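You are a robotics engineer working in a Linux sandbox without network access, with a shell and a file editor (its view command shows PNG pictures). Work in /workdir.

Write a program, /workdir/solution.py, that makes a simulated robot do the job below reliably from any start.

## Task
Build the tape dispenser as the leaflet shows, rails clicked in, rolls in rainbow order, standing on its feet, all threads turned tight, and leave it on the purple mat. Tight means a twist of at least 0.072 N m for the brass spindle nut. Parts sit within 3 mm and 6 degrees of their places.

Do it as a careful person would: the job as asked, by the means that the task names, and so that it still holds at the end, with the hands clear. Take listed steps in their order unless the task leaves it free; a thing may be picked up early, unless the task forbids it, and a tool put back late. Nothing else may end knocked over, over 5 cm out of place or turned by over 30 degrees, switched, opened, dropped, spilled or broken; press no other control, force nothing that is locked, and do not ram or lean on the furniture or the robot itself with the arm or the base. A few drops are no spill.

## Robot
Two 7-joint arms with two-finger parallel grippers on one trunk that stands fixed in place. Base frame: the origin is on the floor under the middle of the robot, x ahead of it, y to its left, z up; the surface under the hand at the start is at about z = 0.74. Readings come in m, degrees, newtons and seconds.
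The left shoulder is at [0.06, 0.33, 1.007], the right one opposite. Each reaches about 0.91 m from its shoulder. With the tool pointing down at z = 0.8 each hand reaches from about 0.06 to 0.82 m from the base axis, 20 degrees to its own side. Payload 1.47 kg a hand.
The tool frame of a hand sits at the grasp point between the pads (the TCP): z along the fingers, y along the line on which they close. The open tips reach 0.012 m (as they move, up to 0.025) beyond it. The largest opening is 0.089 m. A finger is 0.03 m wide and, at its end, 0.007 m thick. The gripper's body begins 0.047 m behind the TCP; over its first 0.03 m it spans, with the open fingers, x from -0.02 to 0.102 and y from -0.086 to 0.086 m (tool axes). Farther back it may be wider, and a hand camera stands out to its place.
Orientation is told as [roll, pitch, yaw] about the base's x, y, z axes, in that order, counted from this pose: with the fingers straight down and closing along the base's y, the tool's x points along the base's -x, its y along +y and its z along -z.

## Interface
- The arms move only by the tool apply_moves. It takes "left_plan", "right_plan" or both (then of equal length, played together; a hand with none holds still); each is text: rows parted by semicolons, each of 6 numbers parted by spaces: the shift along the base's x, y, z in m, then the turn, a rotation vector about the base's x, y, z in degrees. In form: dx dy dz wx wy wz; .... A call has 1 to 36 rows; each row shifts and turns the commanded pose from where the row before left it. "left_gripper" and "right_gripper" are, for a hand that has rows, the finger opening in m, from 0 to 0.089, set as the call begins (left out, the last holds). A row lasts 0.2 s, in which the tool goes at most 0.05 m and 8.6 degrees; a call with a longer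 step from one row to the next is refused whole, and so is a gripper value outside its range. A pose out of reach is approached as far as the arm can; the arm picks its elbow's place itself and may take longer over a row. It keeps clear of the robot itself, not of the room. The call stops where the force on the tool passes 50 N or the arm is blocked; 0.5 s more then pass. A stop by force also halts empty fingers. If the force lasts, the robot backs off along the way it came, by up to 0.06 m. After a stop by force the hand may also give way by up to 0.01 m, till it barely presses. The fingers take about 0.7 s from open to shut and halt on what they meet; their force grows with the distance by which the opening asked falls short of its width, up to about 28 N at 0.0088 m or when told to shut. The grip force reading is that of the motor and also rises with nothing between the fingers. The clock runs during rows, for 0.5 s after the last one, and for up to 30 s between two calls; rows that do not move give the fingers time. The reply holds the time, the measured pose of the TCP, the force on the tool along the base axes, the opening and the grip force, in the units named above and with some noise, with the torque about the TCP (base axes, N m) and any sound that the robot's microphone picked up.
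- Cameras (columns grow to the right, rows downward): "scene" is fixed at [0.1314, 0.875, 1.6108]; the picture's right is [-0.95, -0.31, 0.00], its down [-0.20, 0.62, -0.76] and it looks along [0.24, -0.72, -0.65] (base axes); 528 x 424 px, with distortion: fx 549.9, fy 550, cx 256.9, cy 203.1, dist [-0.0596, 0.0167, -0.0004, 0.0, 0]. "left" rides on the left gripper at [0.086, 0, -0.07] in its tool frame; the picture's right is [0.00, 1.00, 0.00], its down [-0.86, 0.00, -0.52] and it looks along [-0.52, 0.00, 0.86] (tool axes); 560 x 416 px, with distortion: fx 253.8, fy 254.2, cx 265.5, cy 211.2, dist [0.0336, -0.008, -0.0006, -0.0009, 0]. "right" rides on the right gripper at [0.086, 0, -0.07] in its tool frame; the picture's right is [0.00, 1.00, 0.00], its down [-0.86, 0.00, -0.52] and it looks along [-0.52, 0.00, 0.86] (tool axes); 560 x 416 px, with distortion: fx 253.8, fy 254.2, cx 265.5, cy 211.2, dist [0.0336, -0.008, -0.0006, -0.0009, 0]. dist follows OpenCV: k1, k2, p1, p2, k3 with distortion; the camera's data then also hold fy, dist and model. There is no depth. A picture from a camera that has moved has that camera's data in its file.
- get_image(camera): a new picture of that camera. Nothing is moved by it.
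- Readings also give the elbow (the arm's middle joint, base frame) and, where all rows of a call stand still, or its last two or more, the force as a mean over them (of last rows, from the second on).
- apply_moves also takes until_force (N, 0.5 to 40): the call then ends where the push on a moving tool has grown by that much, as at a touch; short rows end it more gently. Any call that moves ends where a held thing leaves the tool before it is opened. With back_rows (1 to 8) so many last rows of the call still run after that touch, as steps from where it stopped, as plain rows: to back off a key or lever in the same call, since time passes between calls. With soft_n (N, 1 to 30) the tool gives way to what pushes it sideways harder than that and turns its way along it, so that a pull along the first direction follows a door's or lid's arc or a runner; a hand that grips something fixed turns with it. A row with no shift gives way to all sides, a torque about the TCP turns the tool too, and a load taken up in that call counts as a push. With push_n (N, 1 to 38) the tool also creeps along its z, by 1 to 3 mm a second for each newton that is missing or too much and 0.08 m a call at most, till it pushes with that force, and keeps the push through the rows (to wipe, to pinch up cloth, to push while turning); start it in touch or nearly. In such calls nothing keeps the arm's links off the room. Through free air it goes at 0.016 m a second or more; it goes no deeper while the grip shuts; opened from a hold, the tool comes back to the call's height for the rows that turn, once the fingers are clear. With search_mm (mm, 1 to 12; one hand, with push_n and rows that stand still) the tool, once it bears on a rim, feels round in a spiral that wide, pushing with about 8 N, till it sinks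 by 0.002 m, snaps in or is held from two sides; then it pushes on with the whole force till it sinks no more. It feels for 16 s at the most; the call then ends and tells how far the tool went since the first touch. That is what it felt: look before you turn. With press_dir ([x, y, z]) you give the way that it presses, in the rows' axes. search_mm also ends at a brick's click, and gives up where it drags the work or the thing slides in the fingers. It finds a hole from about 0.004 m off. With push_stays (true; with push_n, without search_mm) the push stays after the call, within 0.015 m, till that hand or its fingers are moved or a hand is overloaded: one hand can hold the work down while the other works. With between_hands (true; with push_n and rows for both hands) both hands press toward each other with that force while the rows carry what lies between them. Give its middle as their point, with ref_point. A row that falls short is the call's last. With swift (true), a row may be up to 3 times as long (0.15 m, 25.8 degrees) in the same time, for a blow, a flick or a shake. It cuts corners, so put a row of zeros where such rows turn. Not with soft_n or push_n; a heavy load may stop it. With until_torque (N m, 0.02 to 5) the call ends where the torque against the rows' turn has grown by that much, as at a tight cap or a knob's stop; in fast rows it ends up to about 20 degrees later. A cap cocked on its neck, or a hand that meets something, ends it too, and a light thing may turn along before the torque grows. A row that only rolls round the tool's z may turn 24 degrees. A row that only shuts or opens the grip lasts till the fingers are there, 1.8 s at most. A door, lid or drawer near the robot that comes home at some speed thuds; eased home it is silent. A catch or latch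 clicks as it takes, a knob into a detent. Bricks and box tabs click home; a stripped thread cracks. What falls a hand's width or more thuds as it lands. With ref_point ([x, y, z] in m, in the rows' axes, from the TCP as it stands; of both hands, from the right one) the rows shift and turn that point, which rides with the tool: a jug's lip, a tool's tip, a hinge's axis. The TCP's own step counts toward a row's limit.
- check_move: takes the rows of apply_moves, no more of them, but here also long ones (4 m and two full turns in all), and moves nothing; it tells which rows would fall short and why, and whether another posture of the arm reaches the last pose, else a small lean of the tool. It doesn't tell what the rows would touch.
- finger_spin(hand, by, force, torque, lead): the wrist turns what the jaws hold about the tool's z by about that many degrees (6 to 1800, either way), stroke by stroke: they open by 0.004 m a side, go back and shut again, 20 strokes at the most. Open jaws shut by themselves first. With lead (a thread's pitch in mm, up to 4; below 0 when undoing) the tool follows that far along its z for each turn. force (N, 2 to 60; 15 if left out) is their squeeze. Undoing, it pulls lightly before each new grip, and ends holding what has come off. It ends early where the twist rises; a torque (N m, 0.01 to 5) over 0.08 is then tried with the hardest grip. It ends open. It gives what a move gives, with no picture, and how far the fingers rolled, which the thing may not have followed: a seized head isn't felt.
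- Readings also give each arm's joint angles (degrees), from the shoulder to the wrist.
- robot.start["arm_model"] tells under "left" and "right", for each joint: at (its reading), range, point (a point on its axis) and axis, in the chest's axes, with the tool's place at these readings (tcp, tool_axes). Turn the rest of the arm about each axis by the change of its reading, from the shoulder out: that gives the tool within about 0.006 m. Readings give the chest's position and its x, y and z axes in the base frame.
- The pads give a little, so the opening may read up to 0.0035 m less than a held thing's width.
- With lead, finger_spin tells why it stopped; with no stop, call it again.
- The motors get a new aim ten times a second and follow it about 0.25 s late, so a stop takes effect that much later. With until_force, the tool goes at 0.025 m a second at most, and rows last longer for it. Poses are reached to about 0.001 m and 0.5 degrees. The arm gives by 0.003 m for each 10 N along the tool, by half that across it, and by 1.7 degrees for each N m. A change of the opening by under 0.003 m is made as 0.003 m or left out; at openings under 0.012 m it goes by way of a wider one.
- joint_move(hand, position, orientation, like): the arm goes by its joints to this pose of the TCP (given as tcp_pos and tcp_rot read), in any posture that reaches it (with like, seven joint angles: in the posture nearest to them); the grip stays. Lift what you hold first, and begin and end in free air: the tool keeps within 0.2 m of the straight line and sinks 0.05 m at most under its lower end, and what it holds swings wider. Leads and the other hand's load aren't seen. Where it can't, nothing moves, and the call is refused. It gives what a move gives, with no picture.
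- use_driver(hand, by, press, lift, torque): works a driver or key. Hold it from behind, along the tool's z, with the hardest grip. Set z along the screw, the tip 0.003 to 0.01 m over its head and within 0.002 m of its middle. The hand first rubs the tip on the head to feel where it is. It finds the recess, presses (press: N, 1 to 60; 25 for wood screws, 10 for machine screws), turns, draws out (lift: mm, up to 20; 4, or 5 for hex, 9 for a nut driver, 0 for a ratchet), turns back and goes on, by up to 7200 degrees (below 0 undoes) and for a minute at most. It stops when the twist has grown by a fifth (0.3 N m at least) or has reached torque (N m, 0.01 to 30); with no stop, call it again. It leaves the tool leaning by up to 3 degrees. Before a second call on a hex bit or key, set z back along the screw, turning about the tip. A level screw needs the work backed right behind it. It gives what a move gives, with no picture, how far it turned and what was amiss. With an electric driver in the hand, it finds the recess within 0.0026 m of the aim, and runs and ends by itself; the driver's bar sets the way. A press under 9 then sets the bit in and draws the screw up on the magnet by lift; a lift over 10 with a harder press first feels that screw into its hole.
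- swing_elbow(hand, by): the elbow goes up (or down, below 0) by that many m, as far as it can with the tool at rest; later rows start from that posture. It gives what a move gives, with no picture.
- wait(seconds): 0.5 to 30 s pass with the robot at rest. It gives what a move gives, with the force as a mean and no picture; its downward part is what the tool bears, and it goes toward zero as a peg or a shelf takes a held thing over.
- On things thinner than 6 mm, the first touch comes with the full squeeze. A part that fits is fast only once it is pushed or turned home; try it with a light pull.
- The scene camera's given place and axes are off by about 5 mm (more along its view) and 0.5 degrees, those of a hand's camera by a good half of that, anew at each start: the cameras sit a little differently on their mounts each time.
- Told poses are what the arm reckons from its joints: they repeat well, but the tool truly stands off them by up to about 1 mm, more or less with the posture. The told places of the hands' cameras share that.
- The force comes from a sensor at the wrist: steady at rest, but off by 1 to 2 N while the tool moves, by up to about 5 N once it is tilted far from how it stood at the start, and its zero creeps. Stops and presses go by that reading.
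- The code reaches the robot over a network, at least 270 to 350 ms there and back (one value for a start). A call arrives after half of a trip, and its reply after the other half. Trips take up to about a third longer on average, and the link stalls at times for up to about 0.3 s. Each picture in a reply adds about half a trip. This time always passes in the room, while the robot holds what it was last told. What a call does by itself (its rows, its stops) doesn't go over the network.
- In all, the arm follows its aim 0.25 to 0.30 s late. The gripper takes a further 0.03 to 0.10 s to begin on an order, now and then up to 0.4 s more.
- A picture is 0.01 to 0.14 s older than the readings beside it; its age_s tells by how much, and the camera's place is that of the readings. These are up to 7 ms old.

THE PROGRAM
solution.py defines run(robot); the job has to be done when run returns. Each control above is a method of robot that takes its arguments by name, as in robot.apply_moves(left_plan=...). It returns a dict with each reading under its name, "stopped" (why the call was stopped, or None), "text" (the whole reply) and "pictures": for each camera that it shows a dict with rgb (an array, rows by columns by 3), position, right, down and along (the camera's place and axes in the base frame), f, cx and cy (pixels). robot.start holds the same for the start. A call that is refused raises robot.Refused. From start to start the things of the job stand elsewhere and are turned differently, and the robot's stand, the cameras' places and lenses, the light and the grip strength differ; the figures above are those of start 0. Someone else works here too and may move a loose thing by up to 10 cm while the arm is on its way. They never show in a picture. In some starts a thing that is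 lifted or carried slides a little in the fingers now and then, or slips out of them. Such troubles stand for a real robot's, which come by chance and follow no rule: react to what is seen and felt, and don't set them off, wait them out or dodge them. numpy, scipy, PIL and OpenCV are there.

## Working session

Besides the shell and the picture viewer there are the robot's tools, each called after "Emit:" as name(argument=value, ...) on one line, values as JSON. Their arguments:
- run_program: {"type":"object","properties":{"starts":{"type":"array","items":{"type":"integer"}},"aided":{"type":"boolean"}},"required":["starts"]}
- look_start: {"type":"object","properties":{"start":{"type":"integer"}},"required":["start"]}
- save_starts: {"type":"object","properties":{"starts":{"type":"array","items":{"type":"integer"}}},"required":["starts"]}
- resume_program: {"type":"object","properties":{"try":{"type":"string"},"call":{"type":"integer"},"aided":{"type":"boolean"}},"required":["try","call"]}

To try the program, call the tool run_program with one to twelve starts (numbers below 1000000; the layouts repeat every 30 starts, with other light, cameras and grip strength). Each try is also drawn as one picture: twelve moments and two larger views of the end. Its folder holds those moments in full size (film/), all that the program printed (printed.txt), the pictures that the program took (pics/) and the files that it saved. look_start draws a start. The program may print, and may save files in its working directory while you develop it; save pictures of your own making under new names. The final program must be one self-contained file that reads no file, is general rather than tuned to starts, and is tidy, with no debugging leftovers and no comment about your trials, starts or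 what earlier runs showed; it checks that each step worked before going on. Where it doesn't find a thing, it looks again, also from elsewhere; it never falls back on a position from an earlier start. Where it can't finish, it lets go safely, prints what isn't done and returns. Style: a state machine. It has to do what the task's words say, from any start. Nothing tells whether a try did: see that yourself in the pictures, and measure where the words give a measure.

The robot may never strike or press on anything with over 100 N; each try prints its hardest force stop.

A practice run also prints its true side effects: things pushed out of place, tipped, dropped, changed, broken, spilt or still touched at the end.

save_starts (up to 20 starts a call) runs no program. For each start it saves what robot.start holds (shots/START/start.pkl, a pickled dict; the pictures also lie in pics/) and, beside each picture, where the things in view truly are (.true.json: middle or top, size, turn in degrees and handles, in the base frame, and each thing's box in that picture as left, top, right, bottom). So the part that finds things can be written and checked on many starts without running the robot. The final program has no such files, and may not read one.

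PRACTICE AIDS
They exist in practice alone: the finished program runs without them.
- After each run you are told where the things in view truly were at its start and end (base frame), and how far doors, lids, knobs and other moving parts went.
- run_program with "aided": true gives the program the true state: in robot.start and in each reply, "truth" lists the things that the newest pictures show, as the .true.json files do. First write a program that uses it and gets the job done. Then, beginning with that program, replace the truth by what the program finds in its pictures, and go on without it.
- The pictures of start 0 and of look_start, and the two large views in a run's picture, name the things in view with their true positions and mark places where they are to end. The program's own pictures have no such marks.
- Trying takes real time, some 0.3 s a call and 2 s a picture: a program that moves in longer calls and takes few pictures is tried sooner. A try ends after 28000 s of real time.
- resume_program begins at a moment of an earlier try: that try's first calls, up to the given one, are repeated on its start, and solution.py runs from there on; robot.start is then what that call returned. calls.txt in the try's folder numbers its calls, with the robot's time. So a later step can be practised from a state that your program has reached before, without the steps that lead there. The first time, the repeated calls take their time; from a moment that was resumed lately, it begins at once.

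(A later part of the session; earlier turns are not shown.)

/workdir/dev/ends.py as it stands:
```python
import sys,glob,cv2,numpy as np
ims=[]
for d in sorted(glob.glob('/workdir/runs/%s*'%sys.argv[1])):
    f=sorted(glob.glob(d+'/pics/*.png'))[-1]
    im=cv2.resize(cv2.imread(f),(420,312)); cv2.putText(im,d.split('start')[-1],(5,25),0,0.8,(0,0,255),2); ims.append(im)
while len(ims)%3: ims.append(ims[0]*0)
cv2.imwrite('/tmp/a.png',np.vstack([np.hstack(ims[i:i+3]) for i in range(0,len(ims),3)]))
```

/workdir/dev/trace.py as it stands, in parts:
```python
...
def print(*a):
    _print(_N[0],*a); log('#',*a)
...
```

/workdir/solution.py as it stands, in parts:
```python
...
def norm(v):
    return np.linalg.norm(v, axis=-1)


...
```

Emit:
run_program(starts=[120,123,126,129,131,134,137,139,141,143,145,149])

```text
start 120: the program ran to its end; ended at 618 s after 273 calls; force stops 0; side effects: none; picture: runs/040_start120/film.png
truly, at the start (base frame, m): purple mat top [0.386, -0.177, 0.752], turned -88.0 degrees; dispenser frame middle [0.432, -0.179, 0.822], turned -88.0 degrees; red washi roll middle [0.386, -0.042, 0.759], turned 92.0 degrees; orange washi roll middle [0.465, 0.101, 0.759], turned 92.0 degrees; yellow washi roll middle [0.38, 0.098, 0.759], turned 92.0 degrees; green washi roll middle [0.471, -0.039, 0.759], turned 92.0 degrees; teal washi roll middle [0.468, 0.031, 0.759], turned 92.0 degrees; blue washi roll middle [0.377, 0.167, 0.759], turned 92.0 degrees; purple washi roll middle [0.462, 0.171, 0.759], turned 92.0 degrees; end plate middle [0.389, -0.36, 0.758], turned -88.0 degrees; tape rail middle [0.511, -0.395, 0.819], turned 92.0 degrees; tape rail middle [0.513, -0.45, 0.819], turned 92.0 degrees;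 brass spindle nut middle [0.404, -0.477, 0.759], turned 92.0 degrees; purple project board middle [0.386, -0.177, 0.764], turned -88.0 degrees; black washi roll middle [0.383, 0.028, 0.759], turned 92.0 degrees; dispenser leaflet middle [0.761, -0.065, 0.873], turned -102.0 degrees
truly, at the end (base frame, m): purple mat top [0.387, -0.177, 0.752], turned -88.0 degrees; dispenser frame middle [0.388, -0.192, 0.779], turned -12.0 degrees; red washi roll middle [0.419, -0.151, 0.781], turned 145.0 degrees; orange washi roll middle [0.409, -0.163, 0.781], turned 145.0 degrees; yellow washi roll middle [0.4, -0.175, 0.781], turned 161.0 degrees; green washi roll middle [0.391, -0.187, 0.781], turned 143.0 degrees; teal washi roll middle [0.382, -0.199, 0.781], turned 143.0 degrees; blue washi roll middle [0.373, -0.211, 0.781], turned -165.0 degrees; purple washi roll middle [0.364, -0.222, 0.781], turned 143.0 degrees; end plate middle [0.354, -0.235, 0.779], turned 58.0 degrees; tape rail middle [0.416, -0.209, 0.768], turned 142.0 degrees; tape rail middle [0.364, -0.169, 0.767], turned 142.0 degrees; brass spindle nut middle [0.346, -0.245, 0.782], turned 142.0 degrees; purple project board middle [0.387, -0.177, 0.764], turned -88.0 degrees; letter b peg middle [0.528, -0.763, 0.764], turned -180.0 degrees; letter e peg middle [0.57, -0.742, 0.764], turned 0.0 degrees
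The first rail is on.
The second rail is on.
The red roll is on.
The orange roll is on.
The yellow roll is on.
The green roll is on.
The teal roll is on.
The blue roll is on.
The purple roll is on.
The end plate is on.
The nut is on.
Done: the dispenser stands on its feet on the mat.

start 123: the program ran to its end; ended at 642 s after 278 calls; force stops 0; side effects: none; picture: runs/040_start123/film.png
truly, at the start (base frame, m): purple mat top [0.51, -0.136, 0.752], turned -91.0 degrees; dispenser frame middle [0.555, -0.139, 0.822], turned -91.0 degrees; red washi roll middle [0.517, -0.001, 0.759], turned 89.0 degrees; orange washi roll middle [0.604, 0.138, 0.759], turned 89.0 degrees; yellow washi roll middle [0.519, 0.139, 0.759], turned 89.0 degrees; green washi roll middle [0.602, -0.002, 0.759], turned 89.0 degrees; teal washi roll middle [0.603, 0.068, 0.759], turned 89.0 degrees; blue washi roll middle [0.52, 0.209, 0.759], turned 89.0 degrees; purple washi roll middle [0.605, 0.208, 0.759], turned 89.0 degrees; end plate middle [0.503, -0.319, 0.758], turned -91.0 degrees; tape rail middle [0.622, -0.359, 0.819], turned 89.0 degrees; tape rail middle [0.622, -0.415, 0.819], turned 89.0 degrees; brass spindle nut middle [0.511, -0.436, 0.759], turned 89.0 degrees; purple project board middle [0.51, -0.136, 0.764], turned -91.0 degrees; black washi roll middle [0.518, 0.069, 0.759], turned 89.0 degrees
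truly, at the end (base frame, m): purple mat top [0.51, -0.136, 0.752], turned -91.0 degrees; dispenser frame middle [0.42, -0.122, 0.779], turned 114.0 degrees; red washi roll middle [0.434, -0.073, 0.781], turned -20.0 degrees; orange washi roll middle [0.43, -0.087, 0.781], turned -16.0 degrees; yellow washi roll middle [0.426, -0.101, 0.781], turned -17.0 degrees; green washi roll middle [0.422, -0.116, 0.781], turned -138.0 degrees; teal washi roll middle [0.418, -0.13, 0.781], turned -17.0 degrees; blue washi roll middle [0.413, -0.145, 0.781], turned -17.0 degrees; purple washi roll middle [0.41, -0.159, 0.78], turned -16.0 degrees; end plate middle [0.405, -0.175, 0.779], turned 72.0 degrees; tape rail middle [0.453, -0.127, 0.767], turned 164.0 degrees; tape rail middle [0.389, -0.109, 0.767], turned 164.0 degrees; brass spindle nut middle [0.401, -0.187, 0.782], turned 164.0 degrees; purple project board middle [0.51, -0.136, 0.764], turned -91.0 degrees
The first rail is on.
The second rail is on.
The red roll is on.
The orange roll is on.
The yellow roll is on.
The green roll is on.
The teal roll is on.
The blue roll is on.
The purple roll is on.
The end plate is on.
The nut is on.
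Done: the dispenser stands on its feet on the mat.

start 126: the program ran to its end; ended at 721 s after 309 calls; force stops 0; side effects: none; picture: runs/040_start126/film.png
truly, at the start (base frame, m): purple mat top [0.438, -0.104, 0.752], turned -92.0 degrees; dispenser frame middle [0.483, -0.109, 0.822], turned -92.0 degrees; red washi roll middle [0.448, 0.031, 0.759], turned 88.0 degrees; orange washi roll middle [0.539, 0.167, 0.759], turned 88.0 degrees; yellow washi roll middle [0.454, 0.171, 0.759], turned 88.0 degrees; green washi roll middle [0.533, 0.027, 0.759], turned 88.0 degrees; teal washi roll middle [0.536, 0.097, 0.759], turned 88.0 degrees; blue washi roll middle [0.457, 0.24, 0.759], turned 88.0 degrees; purple washi roll middle [0.542, 0.237, 0.759], turned 88.0 degrees; end plate middle [0.426, -0.287, 0.758], turned -92.0 degrees; tape rail middle [0.544, -0.33, 0.819], turned 88.0 degrees; tape rail middle [0.542, -0.386, 0.819], turned 88.0 degrees; brass spindle nut middle [0.431, -0.404, 0.759], turned 88.0 degrees; black washi roll middle [0.451, 0.101, 0.759], turned 88.0 degrees; purple project board middle [0.438, -0.104, 0.764], turned -92.0 degrees; dispenser leaflet middle [0.805, -0.158, 0.873], turned -82.0 degrees
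truly, at the end (base frame, m): purple mat top [0.438, -0.104, 0.752], turned -92.0 degrees; dispenser frame middle [0.483, -0.109, 0.779], turned 107.0 degrees; red washi roll middle [0.484, -0.058, 0.781], turned -2.0 degrees; orange washi roll middle [0.484, -0.073, 0.781], turned -2.0 degrees; yellow washi roll middle [0.483, -0.088, 0.781], turned -2.0 degrees; green washi roll middle [0.483, -0.103, 0.781], turned -3.0 degrees; teal washi roll middle [0.482, -0.118, 0.781], turned -2.0 degrees; blue washi roll middle [0.482, -0.133, 0.78], turned -2.0 degrees; purple washi roll middle [0.482, -0.148, 0.78], turned -2.0 degrees; end plate middle [0.481, -0.164, 0.779], turned 87.0 degrees; tape rail middle [0.516, -0.106, 0.767], turned 180.0 degrees; tape rail middle [0.45, -0.105, 0.767], turned 179.0 degrees; brass spindle nut middle [0.481, -0.177, 0.781], turned 179.0 degrees; letter b peg middle [0.578, -0.663, 0.764], turned -180.0 degrees; letter e peg middle [0.62, -0.642, 0.764], turned 0.0 degrees; letter v peg middle [0.62, -0.684, 0.764], turned 0.0 degrees
The first rail is on.
The second rail is on.
The red roll is on.
The orange roll is on.
The yellow roll is on.
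The green roll is on.
The teal roll is on.
The blue roll is on.
The purple roll is on.
The end plate is on.
Setback: the nut slipped out of the fingers.
The nut is on.
Done: the dispenser stands on its feet on the mat.

start 129: the program ran to its end; ended at 615 s after 271 calls; force stops 0; side effects: none; picture: runs/040_start129/film.png
truly, at the start (base frame, m): purple mat top [0.439, -0.033, 0.752], turned -91.0 degrees; dispenser frame middle [0.484, -0.037, 0.822], turned -91.0 degrees; red washi roll middle [0.447, 0.102, 0.759], turned 89.0 degrees; orange washi roll middle [0.534, 0.241, 0.759], turned 89.0 degrees; yellow washi roll middle [0.449, 0.242, 0.759], turned 89.0 degrees; green washi roll middle [0.532, 0.101, 0.759], turned 89.0 degrees; teal washi roll middle [0.533, 0.171, 0.759], turned 89.0 degrees; blue washi roll middle [0.45, 0.312, 0.759], turned 89.0 degrees; purple washi roll middle [0.535, 0.311, 0.759], turned 89.0 degrees; end plate middle [0.432, -0.216, 0.758], turned -91.0 degrees; tape rail middle [0.551, -0.257, 0.819], turned 89.0 degrees; tape rail middle [0.55, -0.313, 0.819], turned 89.0 degrees; brass spindle nut middle [0.44, -0.333, 0.759], turned 89.0 degrees; black washi roll middle [0.448, 0.172, 0.759], turned 89.0 degrees; purple project board middle [0.439, -0.033, 0.764], turned -91.0 degrees
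truly, at the end (base frame, m): purple mat top [0.439, -0.033, 0.752], turned -91.0 degrees; dispenser frame middle [0.482, -0.037, 0.779], turned 60.0 degrees; red washi roll middle [0.484, 0.014, 0.781], turned -4.0 degrees; orange washi roll middle [0.484, -0.001, 0.781], turned -3.0 degrees; yellow washi roll middle [0.483, -0.016, 0.781], turned -3.0 degrees; green washi roll middle [0.482, -0.031, 0.781], turned -3.0 degrees; teal washi roll middle [0.482, -0.046, 0.781], turned -4.0 degrees; blue washi roll middle [0.481, -0.061, 0.78], turned -3.0 degrees; purple washi roll middle [0.481, -0.076, 0.78], turned -3.0 degrees; end plate middle [0.48, -0.092, 0.779], turned 96.0 degrees; tape rail middle [0.515, -0.034, 0.767], turned 179.0 degrees; tape rail middle [0.449, -0.032, 0.767], turned 178.0 degrees; brass spindle nut middle [0.48, -0.105, 0.781], turned 178.0 degrees; letter b peg middle [0.578, -0.613, 0.764], turned -180.0 degrees; letter o peg middle [0.578, -0.655, 0.764], turned -90.0 degrees; black washi roll middle [0.448, 0.172, 0.759], turned 89.0 degrees
The first rail is on.
The second rail is on.
The red roll is on.
The orange roll is on.
The yellow roll is on.
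The green roll is on.
The teal roll is on.
The blue roll is on.
The purple roll is on.
The end plate is on.
The nut is on.
Done: the dispenser stands on its feet on the mat.

start 131: the program ran to its end; ended at 698 s after 313 calls; force stops 0; side effects: none; picture: runs/040_start131/film.png
truly, at the start (base frame, m): purple mat top [0.57, -0.153, 0.752], turned -90.0 degrees; dispenser frame middle [0.615, -0.156, 0.822], turned -90.0 degrees; red washi roll middle [0.574, -0.018, 0.759], turned 90.0 degrees; orange washi roll middle [0.658, 0.122, 0.759], turned 90.0 degrees; yellow washi roll middle [0.573, 0.122, 0.759], turned 90.0 degrees; green washi roll middle [0.659, -0.018, 0.759], turned 90.0 degrees; teal washi roll middle [0.659, 0.052, 0.759], turned 90.0 degrees; blue washi roll middle [0.573, 0.192, 0.759], turned 90.0 degrees; purple washi roll middle [0.658, 0.192, 0.759], turned 90.0 degrees; end plate middle [0.566, -0.336, 0.758], turned -90.0 degrees; tape rail middle [0.686, -0.375, 0.819], turned 90.0 degrees; tape rail middle [0.686, -0.431, 0.819], turned 90.0 degrees; brass spindle nut middle [0.576, -0.453, 0.759], turned 90.0 degrees; black washi roll middle [0.574, 0.052, 0.759], turned 90.0 degrees; purple project board middle [0.57, -0.153, 0.764], turned -90.0 degrees
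truly, at the end (base frame, m): purple mat top [0.57, -0.153, 0.752], turned -90.0 degrees; dispenser frame middle [0.465, -0.112, 0.779], turned 0.0 degrees; red washi roll middle [0.476, -0.062, 0.781], turned 168.0 degrees; orange washi roll middle [0.473, -0.077, 0.781], turned -12.0 degrees; yellow washi roll middle [0.47, -0.091, 0.781], turned -12.0 degrees; green washi roll middle [0.467, -0.106, 0.781], turned 168.0 degrees; teal washi roll middle [0.463, -0.121, 0.781], turned -12.0 degrees; blue washi roll middle [0.46, -0.135, 0.781], turned -12.0 degrees; purple washi roll middle [0.457, -0.15, 0.781], turned -12.0 degrees; end plate middle [0.454, -0.166, 0.779], turned 140.0 degrees; tape rail middle [0.498, -0.115, 0.767], turned 168.0 degrees; tape rail middle [0.434, -0.102, 0.767], turned 168.0 degrees; brass spindle nut middle [0.451, -0.179, 0.782], turned 168.0 degrees
The first rail is on.
The second rail is on.
The red roll is on.
The orange roll is on.
Setback: the yellow roll slipped out of the fingers.
The yellow roll is on.
The green roll is on.
The teal roll is on.
The blue roll is on.
The purple roll is on.
The end plate is on.
The nut is on.
Done: the dispenser stands on its feet on the mat.

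start 134: the program ran to its end; ended at 645 s after 274 calls; force stops 0; side effects: none; picture: runs/040_start134/film.png
truly, at the start (base frame, m): purple mat top [0.518, -0.091, 0.752], turned -88.0 degrees; dispenser frame middle [0.563, -0.093, 0.822], turned -88.0 degrees; red washi roll middle [0.518, 0.044, 0.759], turned 92.0 degrees; orange washi roll middle [0.599, 0.187, 0.759], turned 92.0 degrees; yellow washi roll middle [0.514, 0.184, 0.759], turned 92.0 degrees; green washi roll middle [0.603, 0.047, 0.759], turned 92.0 degrees; teal washi roll middle [0.601, 0.117, 0.759], turned 92.0 degrees; blue washi roll middle [0.511, 0.254, 0.759], turned 92.0 degrees; purple washi roll middle [0.596, 0.257, 0.759], turned 92.0 degrees; end plate middle [0.519, -0.274, 0.758], turned -88.0 degrees; tape rail middle [0.64, -0.309, 0.819], turned 92.0 degrees; tape rail middle [0.642, -0.365, 0.819], turned 92.0 degrees; brass spindle nut middle [0.533, -0.391, 0.759], turned 92.0 degrees; black washi roll middle [0.516, 0.114, 0.759], turned 92.0 degrees; purple project board middle [0.518, -0.091, 0.764], turned -88.0 degrees; dispenser leaflet middle [0.856, -0.156, 0.873], turned -89.0 degrees
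truly, at the end (base frame, m): purple mat top [0.518, -0.091, 0.752], turned -88.0 degrees; dispenser frame middle [0.459, -0.093, 0.779], turned 97.0 degrees; red washi roll middle [0.482, -0.048, 0.781], turned 155.0 degrees; orange washi roll middle [0.475, -0.061, 0.781], turned -37.0 degrees; yellow washi roll middle [0.468, -0.075, 0.781], turned -172.0 degrees; green washi roll middle [0.461, -0.088, 0.781], turned -171.0 degrees; teal washi roll middle [0.455, -0.101, 0.781], turned 156.0 degrees; blue washi roll middle [0.448, -0.115, 0.781], turned -28.0 degrees; purple washi roll middle [0.441, -0.128, 0.78], turned -28.0 degrees; end plate middle [0.434, -0.143, 0.779], turned 62.0 degrees; tape rail middle [0.49, -0.105, 0.767], turned 154.0 degrees; tape rail middle [0.431, -0.075, 0.767], turned 153.0 degrees; brass spindle nut middle [0.428, -0.154, 0.781], turned 154.0 degrees; letter b peg middle [0.628, -0.663, 0.764], turned -180.0 degrees; letter o peg middle [0.628, -0.705, 0.764], turned -90.0 degrees
The first rail is on.
The second rail is on.
The red roll is on.
The orange roll is on.
The yellow roll is on.
The green roll is on.
The teal roll is on.
The blue roll is on.
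The purple roll is on.
The end plate is on.
The nut is on.
Done: the dispenser stands on its feet on the mat.

start 137: the program ran to its end; ended at 668 s after 283 calls; force stops 0; side effects: none; picture: runs/040_start137/film.png
truly, at the start (base frame, m): purple mat top [0.453, -0.149, 0.752], turned -90.0 degrees; dispenser frame middle [0.498, -0.152, 0.822], turned -90.0 degrees; red washi roll middle [0.459, -0.014, 0.759], turned 90.0 degrees; orange washi roll middle [0.545, 0.126, 0.759], turned 90.0 degrees; yellow washi roll middle [0.46, 0.126, 0.759], turned 90.0 degrees; green washi roll middle [0.544, -0.014, 0.759], turned 90.0 degrees; teal washi roll middle [0.545, 0.056, 0.759], turned 90.0 degrees; blue washi roll middle [0.461, 0.196, 0.759], turned 90.0 degrees; purple washi roll middle [0.546, 0.196, 0.759], turned 90.0 degrees; end plate middle [0.447, -0.332, 0.758], turned -90.0 degrees; tape rail middle [0.567, -0.371, 0.819], turned 90.0 degrees; tape rail middle [0.566, -0.427, 0.819], turned 90.0 degrees; brass spindle nut middle [0.456, -0.449, 0.759], turned 90.0 degrees; purple project board middle [0.453, -0.149, 0.764], turned -90.0 degrees; black washi roll middle [0.46, 0.056, 0.759], turned 90.0 degrees
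truly, at the end (base frame, m): purple mat top [0.453, -0.149, 0.752], turned -90.0 degrees; dispenser frame middle [0.381, -0.154, 0.779], turned 35.0 degrees; red washi roll middle [0.41, -0.112, 0.781], turned 146.0 degrees; orange washi roll middle [0.401, -0.124, 0.781], turned 146.0 degrees; yellow washi roll middle [0.393, -0.136, 0.781], turned 153.0 degrees; green washi roll middle [0.384, -0.149, 0.781], turned 147.0 degrees; teal washi roll middle [0.376, -0.161, 0.781], turned 147.0 degrees; blue washi roll middle [0.367, -0.174, 0.78], turned -67.0 degrees; purple washi roll middle [0.359, -0.186, 0.78], turned -37.0 degrees; end plate middle [0.35, -0.199, 0.779], turned 64.0 degrees; tape rail middle [0.41, -0.17, 0.767], turned 146.0 degrees; tape rail middle [0.356, -0.132, 0.767], turned 145.0 degrees; brass spindle nut middle [0.342, -0.21, 0.781], turned 146.0 degrees; letter b peg middle [0.578, -0.663, 0.764], turned -180.0 degrees; letter e peg middle [0.62, -0.642, 0.764], turned 0.0 degrees; purple project board middle [0.453, -0.149, 0.764], turned -90.0 degrees
The first rail is on.
The second rail is on.
The red roll is on.
The orange roll is on.
The yellow roll is on.
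The green roll is on.
The teal roll is on.
The blue roll is on.
The purple roll is on.
The end plate is on.
The nut is on.
Done: the dispenser stands on its feet on the mat.

start 139: the program ran to its end; ended at 689 s after 291 calls; force stops 0; side effects: none; picture: runs/040_start139/film.png
truly, at the start (base frame, m): purple mat top [0.456, -0.183, 0.752], turned -86.0 degrees; dispenser frame middle [0.501, -0.183, 0.822], turned -86.0 degrees; red washi roll middle [0.452, -0.048, 0.759], turned 94.0 degrees; orange washi roll middle [0.528, 0.098, 0.759], turned 94.0 degrees; yellow washi roll middle [0.444, 0.092, 0.759], turned 94.0 degrees; green washi roll middle [0.537, -0.042, 0.759], turned 94.0 degrees; teal washi roll middle [0.533, 0.028, 0.759], turned 94.0 degrees; blue washi roll middle [0.439, 0.162, 0.759], turned 94.0 degrees; purple washi roll middle [0.524, 0.167, 0.759], turned 94.0 degrees; end plate middle [0.462, -0.366, 0.758], turned -86.0 degrees; tape rail middle [0.584, -0.397, 0.819], turned 94.0 degrees; tape rail middle [0.588, -0.453, 0.819], turned 94.0 degrees; brass spindle nut middle [0.479, -0.482, 0.759], turned 94.0 degrees; black washi roll middle [0.448, 0.022, 0.759], turned 94.0 degrees; purple project board middle [0.456, -0.183, 0.764], turned -86.0 degrees
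truly, at the end (base frame, m): purple mat top [0.456, -0.183, 0.752], turned -86.0 degrees; dispenser frame middle [0.368, -0.164, 0.779], turned 69.0 degrees; red washi roll middle [0.387, -0.117, 0.781], turned 158.0 degrees; orange washi roll middle [0.381, -0.131, 0.781], turned 158.0 degrees; yellow washi roll middle [0.376, -0.145, 0.781], turned 159.0 degrees; green washi roll middle [0.37, -0.159, 0.781], turned 158.0 degrees; teal washi roll middle [0.364, -0.173, 0.781], turned 158.0 degrees; blue washi roll middle [0.358, -0.186, 0.781], turned -23.0 degrees; purple washi roll middle [0.353, -0.2, 0.781], turned -23.0 degrees; end plate middle [0.346, -0.215, 0.779], turned 73.0 degrees; tape rail middle [0.399, -0.174, 0.767], turned 158.0 degrees; tape rail middle [0.338, -0.148, 0.767], turned 158.0 degrees; brass spindle nut middle [0.341, -0.227, 0.782], turned 158.0 degrees; purple project board middle [0.456, -0.183, 0.764], turned -86.0 degrees; letter b peg middle [0.578, -0.713, 0.764], turned -180.0 degrees; letter e peg middle [0.62, -0.692, 0.764], turned 0.0 degrees
The first rail is on.
The second rail is on.
The red roll is on.
The orange roll is on.
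The yellow roll is on.
The green roll is on.
The teal roll is on.
The blue roll is on.
The purple roll is on.
The end plate is on.
The nut is on.
Done: the dispenser stands on its feet on the mat.

start 141: the program ran to its end; ended at 730 s after 312 calls; force stops 0; side effects: none; picture: runs/040_start141/film.png
truly, at the start (base frame, m): purple mat top [0.506, -0.139, 0.752], turned -90.0 degrees; dispenser frame middle [0.551, -0.142, 0.822], turned -90.0 degrees; red washi roll middle [0.511, -0.004, 0.759], turned 90.0 degrees; orange washi roll middle [0.595, 0.136, 0.759], turned 90.0 degrees; yellow washi roll middle [0.51, 0.136, 0.759], turned 90.0 degrees; green washi roll middle [0.596, -0.004, 0.759], turned 90.0 degrees; teal washi roll middle [0.595, 0.066, 0.759], turned 90.0 degrees; blue washi roll middle [0.51, 0.206, 0.759], turned 90.0 degrees; purple washi roll middle [0.595, 0.206, 0.759], turned 90.0 degrees; end plate middle [0.502, -0.322, 0.758], turned -90.0 degrees; tape rail middle [0.622, -0.361, 0.819], turned 90.0 degrees; tape rail middle [0.622, -0.417, 0.819], turned 90.0 degrees; brass spindle nut middle [0.512, -0.439, 0.759], turned 90.0 degrees; purple project board middle [0.506, -0.139, 0.764], turned -90.0 degrees; black washi roll middle [0.51, 0.066, 0.759], turned 90.0 degrees
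truly, at the end (base frame, m): purple mat top [0.506, -0.139, 0.752], turned -90.0 degrees; dispenser frame middle [0.421, -0.121, 0.779], turned 105.0 degrees; red washi roll middle [0.436, -0.072, 0.781], turned 163.0 degrees; orange washi roll middle [0.432, -0.087, 0.781], turned -19.0 degrees; yellow washi roll middle [0.427, -0.101, 0.781], turned -18.0 degrees; green washi roll middle [0.423, -0.115, 0.781], turned 164.0 degrees; teal washi roll middle [0.419, -0.13, 0.781], turned -19.0 degrees; blue washi roll middle [0.414, -0.144, 0.781], turned -18.0 degrees; purple washi roll middle [0.41, -0.158, 0.781], turned -18.0 degrees; end plate middle [0.405, -0.174, 0.779], turned 71.0 degrees; tape rail middle [0.454, -0.127, 0.767], turned 163.0 degrees; tape rail middle [0.391, -0.108, 0.767], turned 163.0 degrees; brass spindle nut middle [0.401, -0.186, 0.782], turned 163.0 degrees; purple project board middle [0.506, -0.139, 0.764], turned -90.0 degrees
The first rail is on.
The second rail is on.
The red roll is on.
The orange roll is on.
The yellow roll is on.
The green roll is on.
The teal roll is on.
The blue roll is on.
The purple roll is on.
Setback: the end plate slipped out of the fingers.
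Setback: the end plate is not where it was.
Setback: the end plate slipped out of the fingers.
The end plate is on.
The nut is on.
Done: the dispenser stands on its feet on the mat.

start 143: the program ran to its end; ended at 670 s after 286 calls; force stops 0; side effects: none; picture: runs/040_start143/film.png
truly, at the start (base frame, m): purple mat top [0.496, -0.124, 0.752], turned -87.0 degrees; dispenser frame middle [0.541, -0.125, 0.822], turned -87.0 degrees; red washi roll middle [0.495, 0.011, 0.759], turned 93.0 degrees; orange washi roll middle [0.573, 0.154, 0.759], turned 93.0 degrees; yellow washi roll middle [0.488, 0.151, 0.759], turned 93.0 degrees; green washi roll middle [0.58, 0.015, 0.759], turned 93.0 degrees; teal washi roll middle [0.577, 0.084, 0.759], turned 93.0 degrees; blue washi roll middle [0.485, 0.22, 0.759], turned 93.0 degrees; purple washi roll middle [0.57, 0.224, 0.759], turned 93.0 degrees; end plate middle [0.499, -0.307, 0.758], turned -87.0 degrees; tape rail middle [0.621, -0.341, 0.819], turned 93.0 degrees; tape rail middle [0.623, -0.397, 0.819], turned 93.0 degrees; brass spindle nut middle [0.514, -0.424, 0.759], turned 93.0 degrees; black washi roll middle [0.492, 0.081, 0.759], turned 93.0 degrees; purple project board middle [0.496, -0.124, 0.764], turned -87.0 degrees
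truly, at the end (base frame, m): purple mat top [0.496, -0.124, 0.752], turned -87.0 degrees; dispenser frame middle [0.416, -0.122, 0.779], turned 12.0 degrees; red washi roll middle [0.443, -0.079, 0.781], turned 148.0 degrees; orange washi roll middle [0.435, -0.091, 0.781], turned 151.0 degrees; yellow washi roll middle [0.427, -0.104, 0.781], turned 149.0 degrees; green washi roll middle [0.419, -0.117, 0.781], turned 149.0 degrees; teal washi roll middle [0.411, -0.129, 0.781], turned -39.0 degrees; blue washi roll middle [0.403, -0.142, 0.781], turned -133.0 degrees; purple washi roll middle [0.395, -0.155, 0.781], turned -34.0 degrees; end plate middle [0.386, -0.168, 0.779], turned 65.0 degrees; tape rail middle [0.445, -0.137, 0.767], turned 148.0 degrees; tape rail middle [0.39, -0.101, 0.767], turned 148.0 degrees; brass spindle nut middle [0.379, -0.179, 0.782], turned 148.0 degrees; purple project board middle [0.496, -0.124, 0.764], turned -87.0 degrees
truly, parts that move: mailer front wall turns from 90 (shut) to 0 (open) degrees: 0 at the start, 0 to 0 on the way, 0 at the end; mailer left front ear turns from 90 (shut) to 0 (open) degrees: -0 at the start, -0 to -0 on the way, -0 at the end; mailer right front ear turns from 90 (shut) to 0 (open) degrees: -0 at the start, -0 to -0 on the way, -0 at the end
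The first rail is on.
The second rail is on.
The red roll is on.
The orange roll is on.
The yellow roll is on.
The green roll is on.
The teal roll is on.
The blue roll is on.
The purple roll is on.
The end plate is on.
The nut is on.
Done: the dispenser stands on its feet on the mat.

start 145: the program ran to its end; ended at 639 s after 268 calls; force stops 0; side effects: none; picture: runs/040_start145/film.png
truly, at the start (base frame, m): purple mat top [0.452, -0.079, 0.752], turned -87.0 degrees; dispenser frame middle [0.497, -0.079, 0.822], turned -87.0 degrees; red washi roll middle [0.449, 0.057, 0.759], turned 93.0 degrees; orange washi roll middle [0.526, 0.201, 0.759], turned 93.0 degrees; yellow washi roll middle [0.441, 0.196, 0.759], turned 93.0 degrees; green washi roll middle [0.534, 0.061, 0.759], turned 93.0 degrees; teal washi roll middle [0.53, 0.131, 0.759], turned 93.0 degrees; blue washi roll middle [0.437, 0.266, 0.759], turned 93.0 degrees; purple washi roll middle [0.522, 0.271, 0.759], turned 93.0 degrees; end plate middle [0.457, -0.261, 0.758], turned -87.0 degrees; tape rail middle [0.579, -0.294, 0.819], turned 93.0 degrees; tape rail middle [0.582, -0.35, 0.819], turned 93.0 degrees; brass spindle nut middle [0.474, -0.378, 0.759], turned 93.0 degrees; purple project board middle [0.452, -0.079, 0.764], turned -87.0 degrees; black washi roll middle [0.445, 0.126, 0.759], turned 93.0 degrees; dispenser leaflet middle [0.794, -0.171, 0.873], turned -96.0 degrees
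truly, at the end (base frame, m): purple mat top [0.452, -0.079, 0.752], turned -87.0 degrees; dispenser frame middle [0.495, -0.078, 0.779], turned 26.0 degrees; red washi roll middle [0.492, -0.028, 0.781], turned 3.0 degrees; orange washi roll middle [0.493, -0.042, 0.781], turned 3.0 degrees; yellow washi roll middle [0.494, -0.057, 0.781], turned 3.0 degrees; green washi roll middle [0.495, -0.072, 0.781], turned 3.0 degrees; teal washi roll middle [0.495, -0.087, 0.781], turned 3.0 degrees; blue washi roll middle [0.496, -0.102, 0.781], turned 3.0 degrees; purple washi roll middle [0.497, -0.117, 0.781], turned 3.0 degrees; end plate middle [0.498, -0.133, 0.779], turned 107.0 degrees; tape rail middle [0.528, -0.073, 0.767], turned -176.0 degrees; tape rail middle [0.462, -0.077, 0.767], turned -176.0 degrees; brass spindle nut middle [0.499, -0.146, 0.782], turned -161.0 degrees; letter b peg middle [0.578, -0.663, 0.764], turned -180.0 degrees; letter e peg middle [0.62, -0.642, 0.764], turned 0.0 degrees; letter o peg middle [0.578, -0.705, 0.764], turned -90.0 degrees
The first rail is on.
The second rail is on.
The red roll is on.
The orange roll is on.
The yellow roll is on.
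The green roll is on.
The teal roll is on.
The blue roll is on.
The purple roll is on.
The end plate is on.
The nut is on.
Done: the dispenser stands on its feet on the mat.

start 149: the program ran to its end; ended at 659 s after 286 calls; force stops 0; side effects: none; picture: runs/040_start149/film.png
truly, at the start (base frame, m): purple mat top [0.567, -0.089, 0.752], turned -92.0 degrees; dispenser frame middle [0.611, -0.094, 0.822], turned -92.0 degrees; red washi roll middle [0.577, 0.046, 0.759], turned 88.0 degrees; orange washi roll middle [0.667, 0.182, 0.759], turned 88.0 degrees; yellow washi roll middle [0.582, 0.185, 0.759], turned 88.0 degrees; green washi roll middle [0.662, 0.042, 0.759], turned 88.0 degrees; teal washi roll middle [0.665, 0.112, 0.759], turned 88.0 degrees; blue washi roll middle [0.585, 0.255, 0.759], turned 88.0 degrees; purple washi roll middle [0.67, 0.252, 0.759], turned 88.0 degrees; end plate middle [0.554, -0.272, 0.758], turned -92.0 degrees; tape rail middle [0.673, -0.316, 0.819], turned 88.0 degrees; tape rail middle [0.671, -0.371, 0.819], turned 88.0 degrees; brass spindle nut middle [0.56, -0.389, 0.759], turned 88.0 degrees; black washi roll middle [0.58, 0.115, 0.759], turned 88.0 degrees; purple project board middle [0.567, -0.089, 0.764], turned -92.0 degrees
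truly, at the end (base frame, m): purple mat top [0.567, -0.089, 0.752], turned -92.0 degrees; dispenser frame middle [0.477, -0.072, 0.779], turned 10.0 degrees; red washi roll middle [0.496, -0.024, 0.781], turned 159.0 degrees; orange washi roll middle [0.49, -0.038, 0.781], turned -23.0 degrees; yellow washi roll middle [0.485, -0.052, 0.781], turned -29.0 degrees; green washi roll middle [0.479, -0.066, 0.781], turned 166.0 degrees; teal washi roll middle [0.473, -0.08, 0.781], turned -42.0 degrees; blue washi roll middle [0.468, -0.094, 0.781], turned -23.0 degrees; purple washi roll middle [0.462, -0.108, 0.781], turned -23.0 degrees; end plate middle [0.456, -0.123, 0.779], turned 77.0 degrees; tape rail middle [0.509, -0.081, 0.767], turned 158.0 degrees; tape rail middle [0.448, -0.056, 0.767], turned 158.0 degrees; brass spindle nut middle [0.451, -0.135, 0.782], turned -22.0 degrees
The first rail is on.
The second rail is on.
The red roll is on.
The orange roll is on.
The yellow roll is on.
The green roll is on.
The teal roll is on.
The blue roll is on.
The purple roll is on.
The end plate is on.
The nut is on.
Done: the dispenser stands on its feet on the mat.
```

```bash
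cd /workdir && cmp solution.py old/solution_clean_040.py && echo same && python dev/ends.py 040 && ls runs/040_start141 && cat runs/040_start141/printed.txt && for d in runs/040_*; do echo $d $(grep -c -i snap $d/calls.txt) $(grep -c -i thud $d/calls.txt) $(grep -c -i crack $d/calls.txt); done; tail -30 runs/040_start141/calls.txt | cut -c1-220
```

```text
same
calls.txt
film
film.png
pics
printed.txt
solution.py
The first rail is on.
The second rail is on.
The red roll is on.
The orange roll is on.
The yellow roll is on.
The green roll is on.
The teal roll is on.
The blue roll is on.
The purple roll is on.
Setback: the end plate slipped out of the fingers.
Setback: the end plate is not where it was.
Setback: the end plate slipped out of the fingers.
The end plate is on.
The nut is on.
Done: the dispenser stands on its feet on the mat.
runs/040_start120 0 0 0
runs/040_start123 0 0 0
runs/040_start126 0 0 0
runs/040_start129 0 0 0
runs/040_start131 0 0 0
runs/040_start134 0 0 0
runs/040_start137 0 0 0
runs/040_start139 0 0 0
runs/040_start141 0 0 0
runs/040_start143 0 0 0
runs/040_start145 0 0 0
runs/040_start149 0 0 0
283 640.1 s apply_moves
284 648.2 s apply_moves
285 652.7 s apply_moves
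286 654.6 s apply_moves
287 658.0 s apply_moves
288 659.9 s apply_moves
289 670.8 s apply_moves
290 676.1 s apply_moves
291 678.0 s apply_moves
292 681.4 s apply_moves
293 683.3 s apply_moves
294 684.6 s apply_moves
295 686.4 s apply_moves
296 688.0 s apply_moves
297 689.8 s apply_moves
298 691.5 s apply_moves
299 693.2 s apply_moves
300 694.9 s apply_moves
301 696.6 s apply_moves
302 698.3 s apply_moves
303 700.4 s apply_moves
304 702.3 s apply_moves
305 707.8 s apply_moves
306 712.7 s apply_moves
307 714.6 s apply_moves
308 716.5 s apply_moves
309 718.4 s apply_moves
310 722.2 s apply_moves
311 722.5 s get_image
312 730.3 s apply_moves
```

View /tmp/a.png

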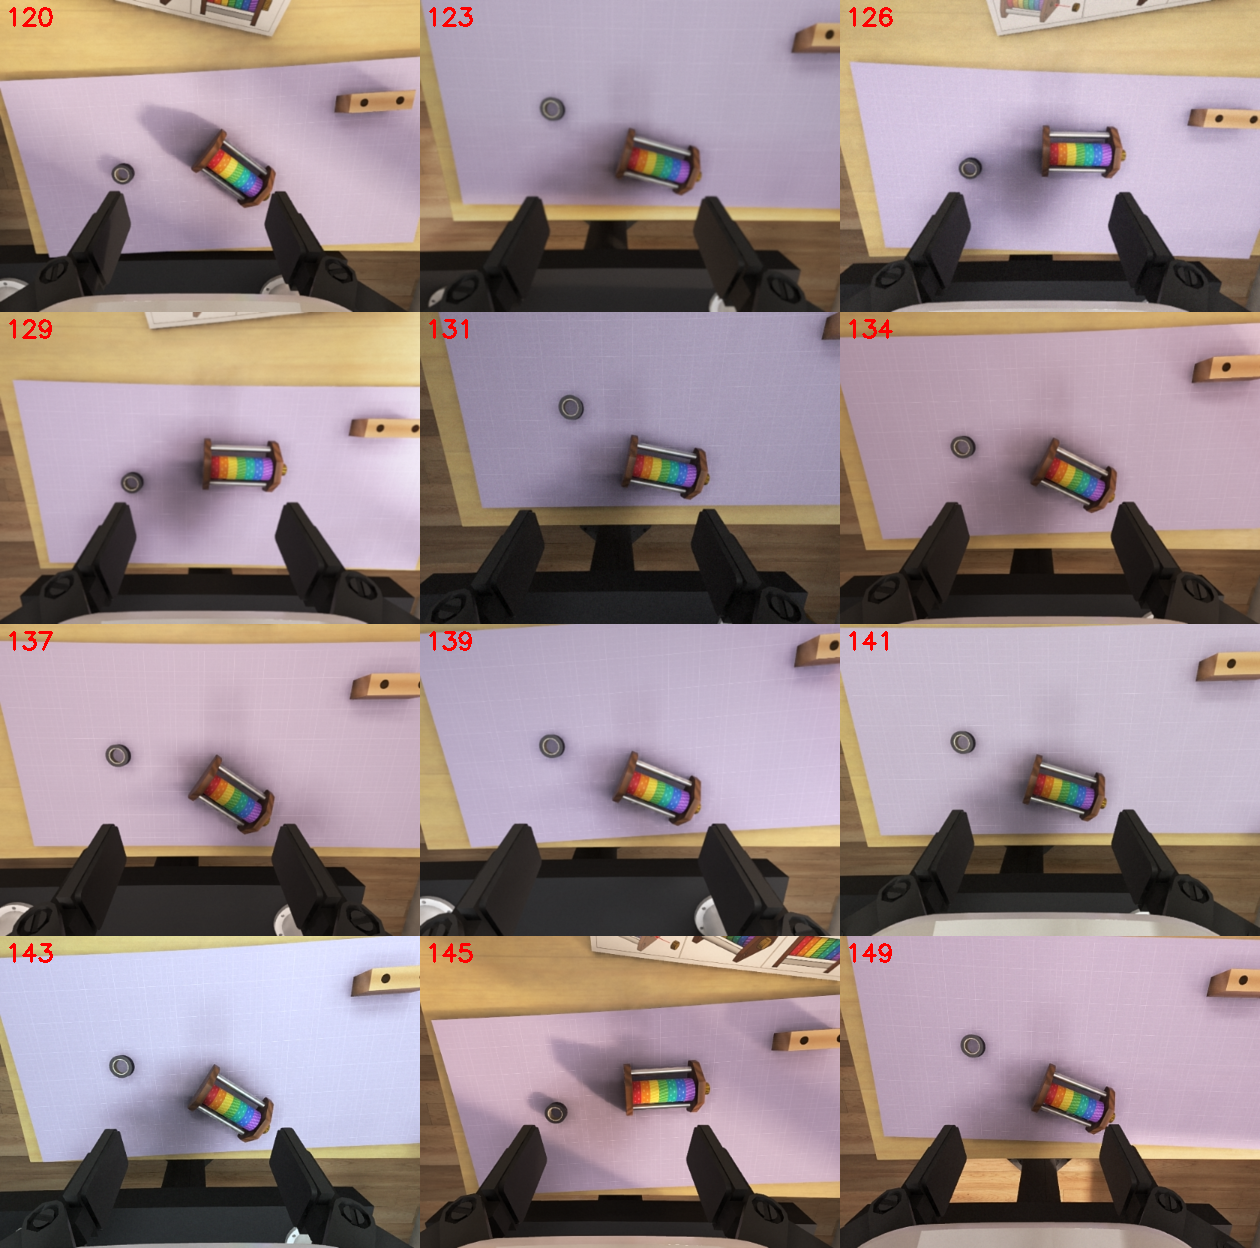

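View /workdir/runs/040_start141/film.png

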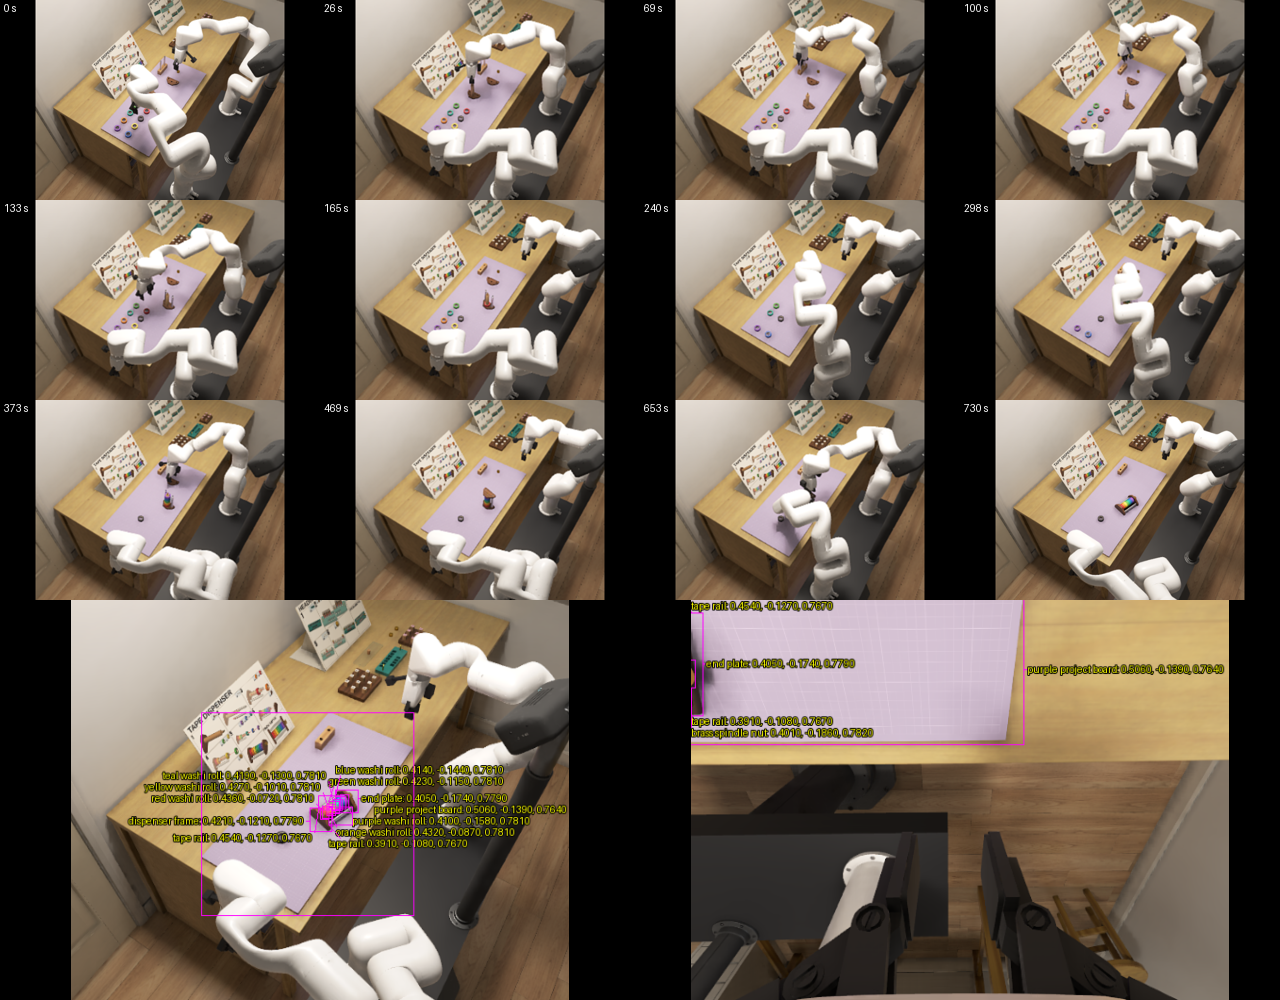

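```bash
cd /workdir && python - <<'P'
import numpy as np
# true end middles (mm): red..purple, plate, rail, rail, nut
D={120:"419 -151 781 409 -163 781 400 -175 781 391 -187 781 382 -199 781 373 -211 781 364 -222 781 354 -235 779 416 -209 768 364 -169 767 346 -245 782",
123:"434 -73 781 430 -87 781 426 -101 781 422 -116 781 418 -130 781 413 -145 781 410 -159 780 405 -175 779 453 -127 767 389 -109 767 401 -187 782",
126:"484 -58 781 484 -73 781 483 -88 781 483 -103 781 482 -118 781 482 -133 780 482 -148 780 481 -164 779 516 -106 767 450 -105 767 481 -177 781",
129:"484 14 781 484 -1 781 483 -16 781 482 -31 781 482 -46 781 481 -61 780 481 -76 780 480 -92 779 515 -34 767 449 -32 767 480 -105 781",
131:"476 -62 781 473 -77 781 470 -91 781 467 -106 781 463 -121 781 460 -135 781 457 -150 781 454 -166 779 498 -115 767 434 -102 767 451 -179 782",
134:"482 -48 781 475 -61 781 468 -75 781 461 -88 781 455 -101 781 448 -115 781 441 -128 780 434 -143 779 490 -105 767 431 -75 767 428 -154 781",
137:"410 -112 781 401 -124 781 393 -136 781 384 -149 781 376 -161 781 367 -174 780 359 -186 780 350 -199 779 410 -170 767 356 -132 767 342 -210 781",
139:"387 -117 781 381 -131 781 376 -145 781 370 -159 781 364 -173 781 358 -186 781 353 -200 781 346 -215 779 399 -174 767 338 -148 767 341 -227 782",
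141:"436 -72 781 432 -87 781 427 -101 781 423 -115 781 419 -130 781 414 -144 781 410 -158 781 405 -174 779 454 -127 767 391 -108 767 401 -186 782",
143:"443 -79 781 435 -91 781 427 -104 781 419 -117 781 411 -129 781 403 -142 781 395 -155 781 386 -168 779 445 -137 767 390 -101 767 379 -179 782",
145:"492 -28 781 493 -42 781 494 -57 781 495 -72 781 495 -87 781 496 -102 781 497 -117 781 498 -133 779 528 -73 767 462 -77 767 499 -146 782",
149:"496 -24 781 490 -38 781 485 -52 781 479 -66 781 473 -80 781 468 -94 781 462 -108 781 456 -123 779 509 -81 767 448 -56 767 451 -135 782"}
F={120:(388,-192),123:(420,-122),126:(483,-109),129:(482,-37),131:(465,-112),134:(459,-93),137:(381,-154),139:(368,-164),141:(421,-121),143:(416,-122),145:(495,-78),149:(477,-72)}
nom=np.array([(19.5+15*i,0,782) for i in range(7)]+[(126,0,779),(67,33,767),(67,-33,767),(139,0,782)])
for k,s in D.items():
    P=np.array(s.split(),float).reshape(-1,3); a=P[10,:2]-P[0,:2]; a/=np.linalg.norm(a); b=np.array([-a[1],a[0]])
    q=P[:,:2]-F[k]; L=np.c_[q@a+70.5,q@b,P[:,2]]
    print(k,np.round(np.linalg.norm(L-nom,axis=1),1))
P
cmp solution.py runs/040_start149/solution.py && echo "solution.py is the tested file"
```

```text
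120 [1.3 1.6 1.4 1.2 1.1 1.  1.3 0.8 1.1 0.1 1.1]
123 [1.  1.1 1.3 1.1 1.3 1.1 2.2 0.5 0.9 0.5 0.8]
126 [1.  1.  1.1 1.  1.3 2.  2.  0.8 0.3 0.3 1.1]
129 [1.  1.3 1.  1.  1.  2.  2.  0.5 0.6 0.4 1.1]
131 [1.1 1.1 1.3 1.3 1.  1.1 1.  0.7 0.5 0.6 0.3]
134 [1.1 1.1 1.3 1.3 1.  1.2 2.  0.6 0.1 0.2 1. ]
137 [1.  1.2 1.2 1.1 1.1 2.  2.  0.9 0.1 0.3 1. ]
139 [1.2 1.4 1.1 1.2 1.3 1.3 1.  0.6 0.9 0.9 0.6]
141 [1.  1.2 1.  1.1 1.3 1.  1.1 0.3 0.5 0.5 0.5]
143 [1.1 1.3 1.1 1.  1.2 1.  1.  0.8 0.7 0.3 0.7]
145 [1.4 1.  1.  1.1 1.1 1.1 1.  0.5 0.5 0.6 0.4]
149 [1.3 1.3 1.1 1.1 1.2 1.  1.1 0.5 0.2 0.4 0.5]
solution.py is the tested file
```

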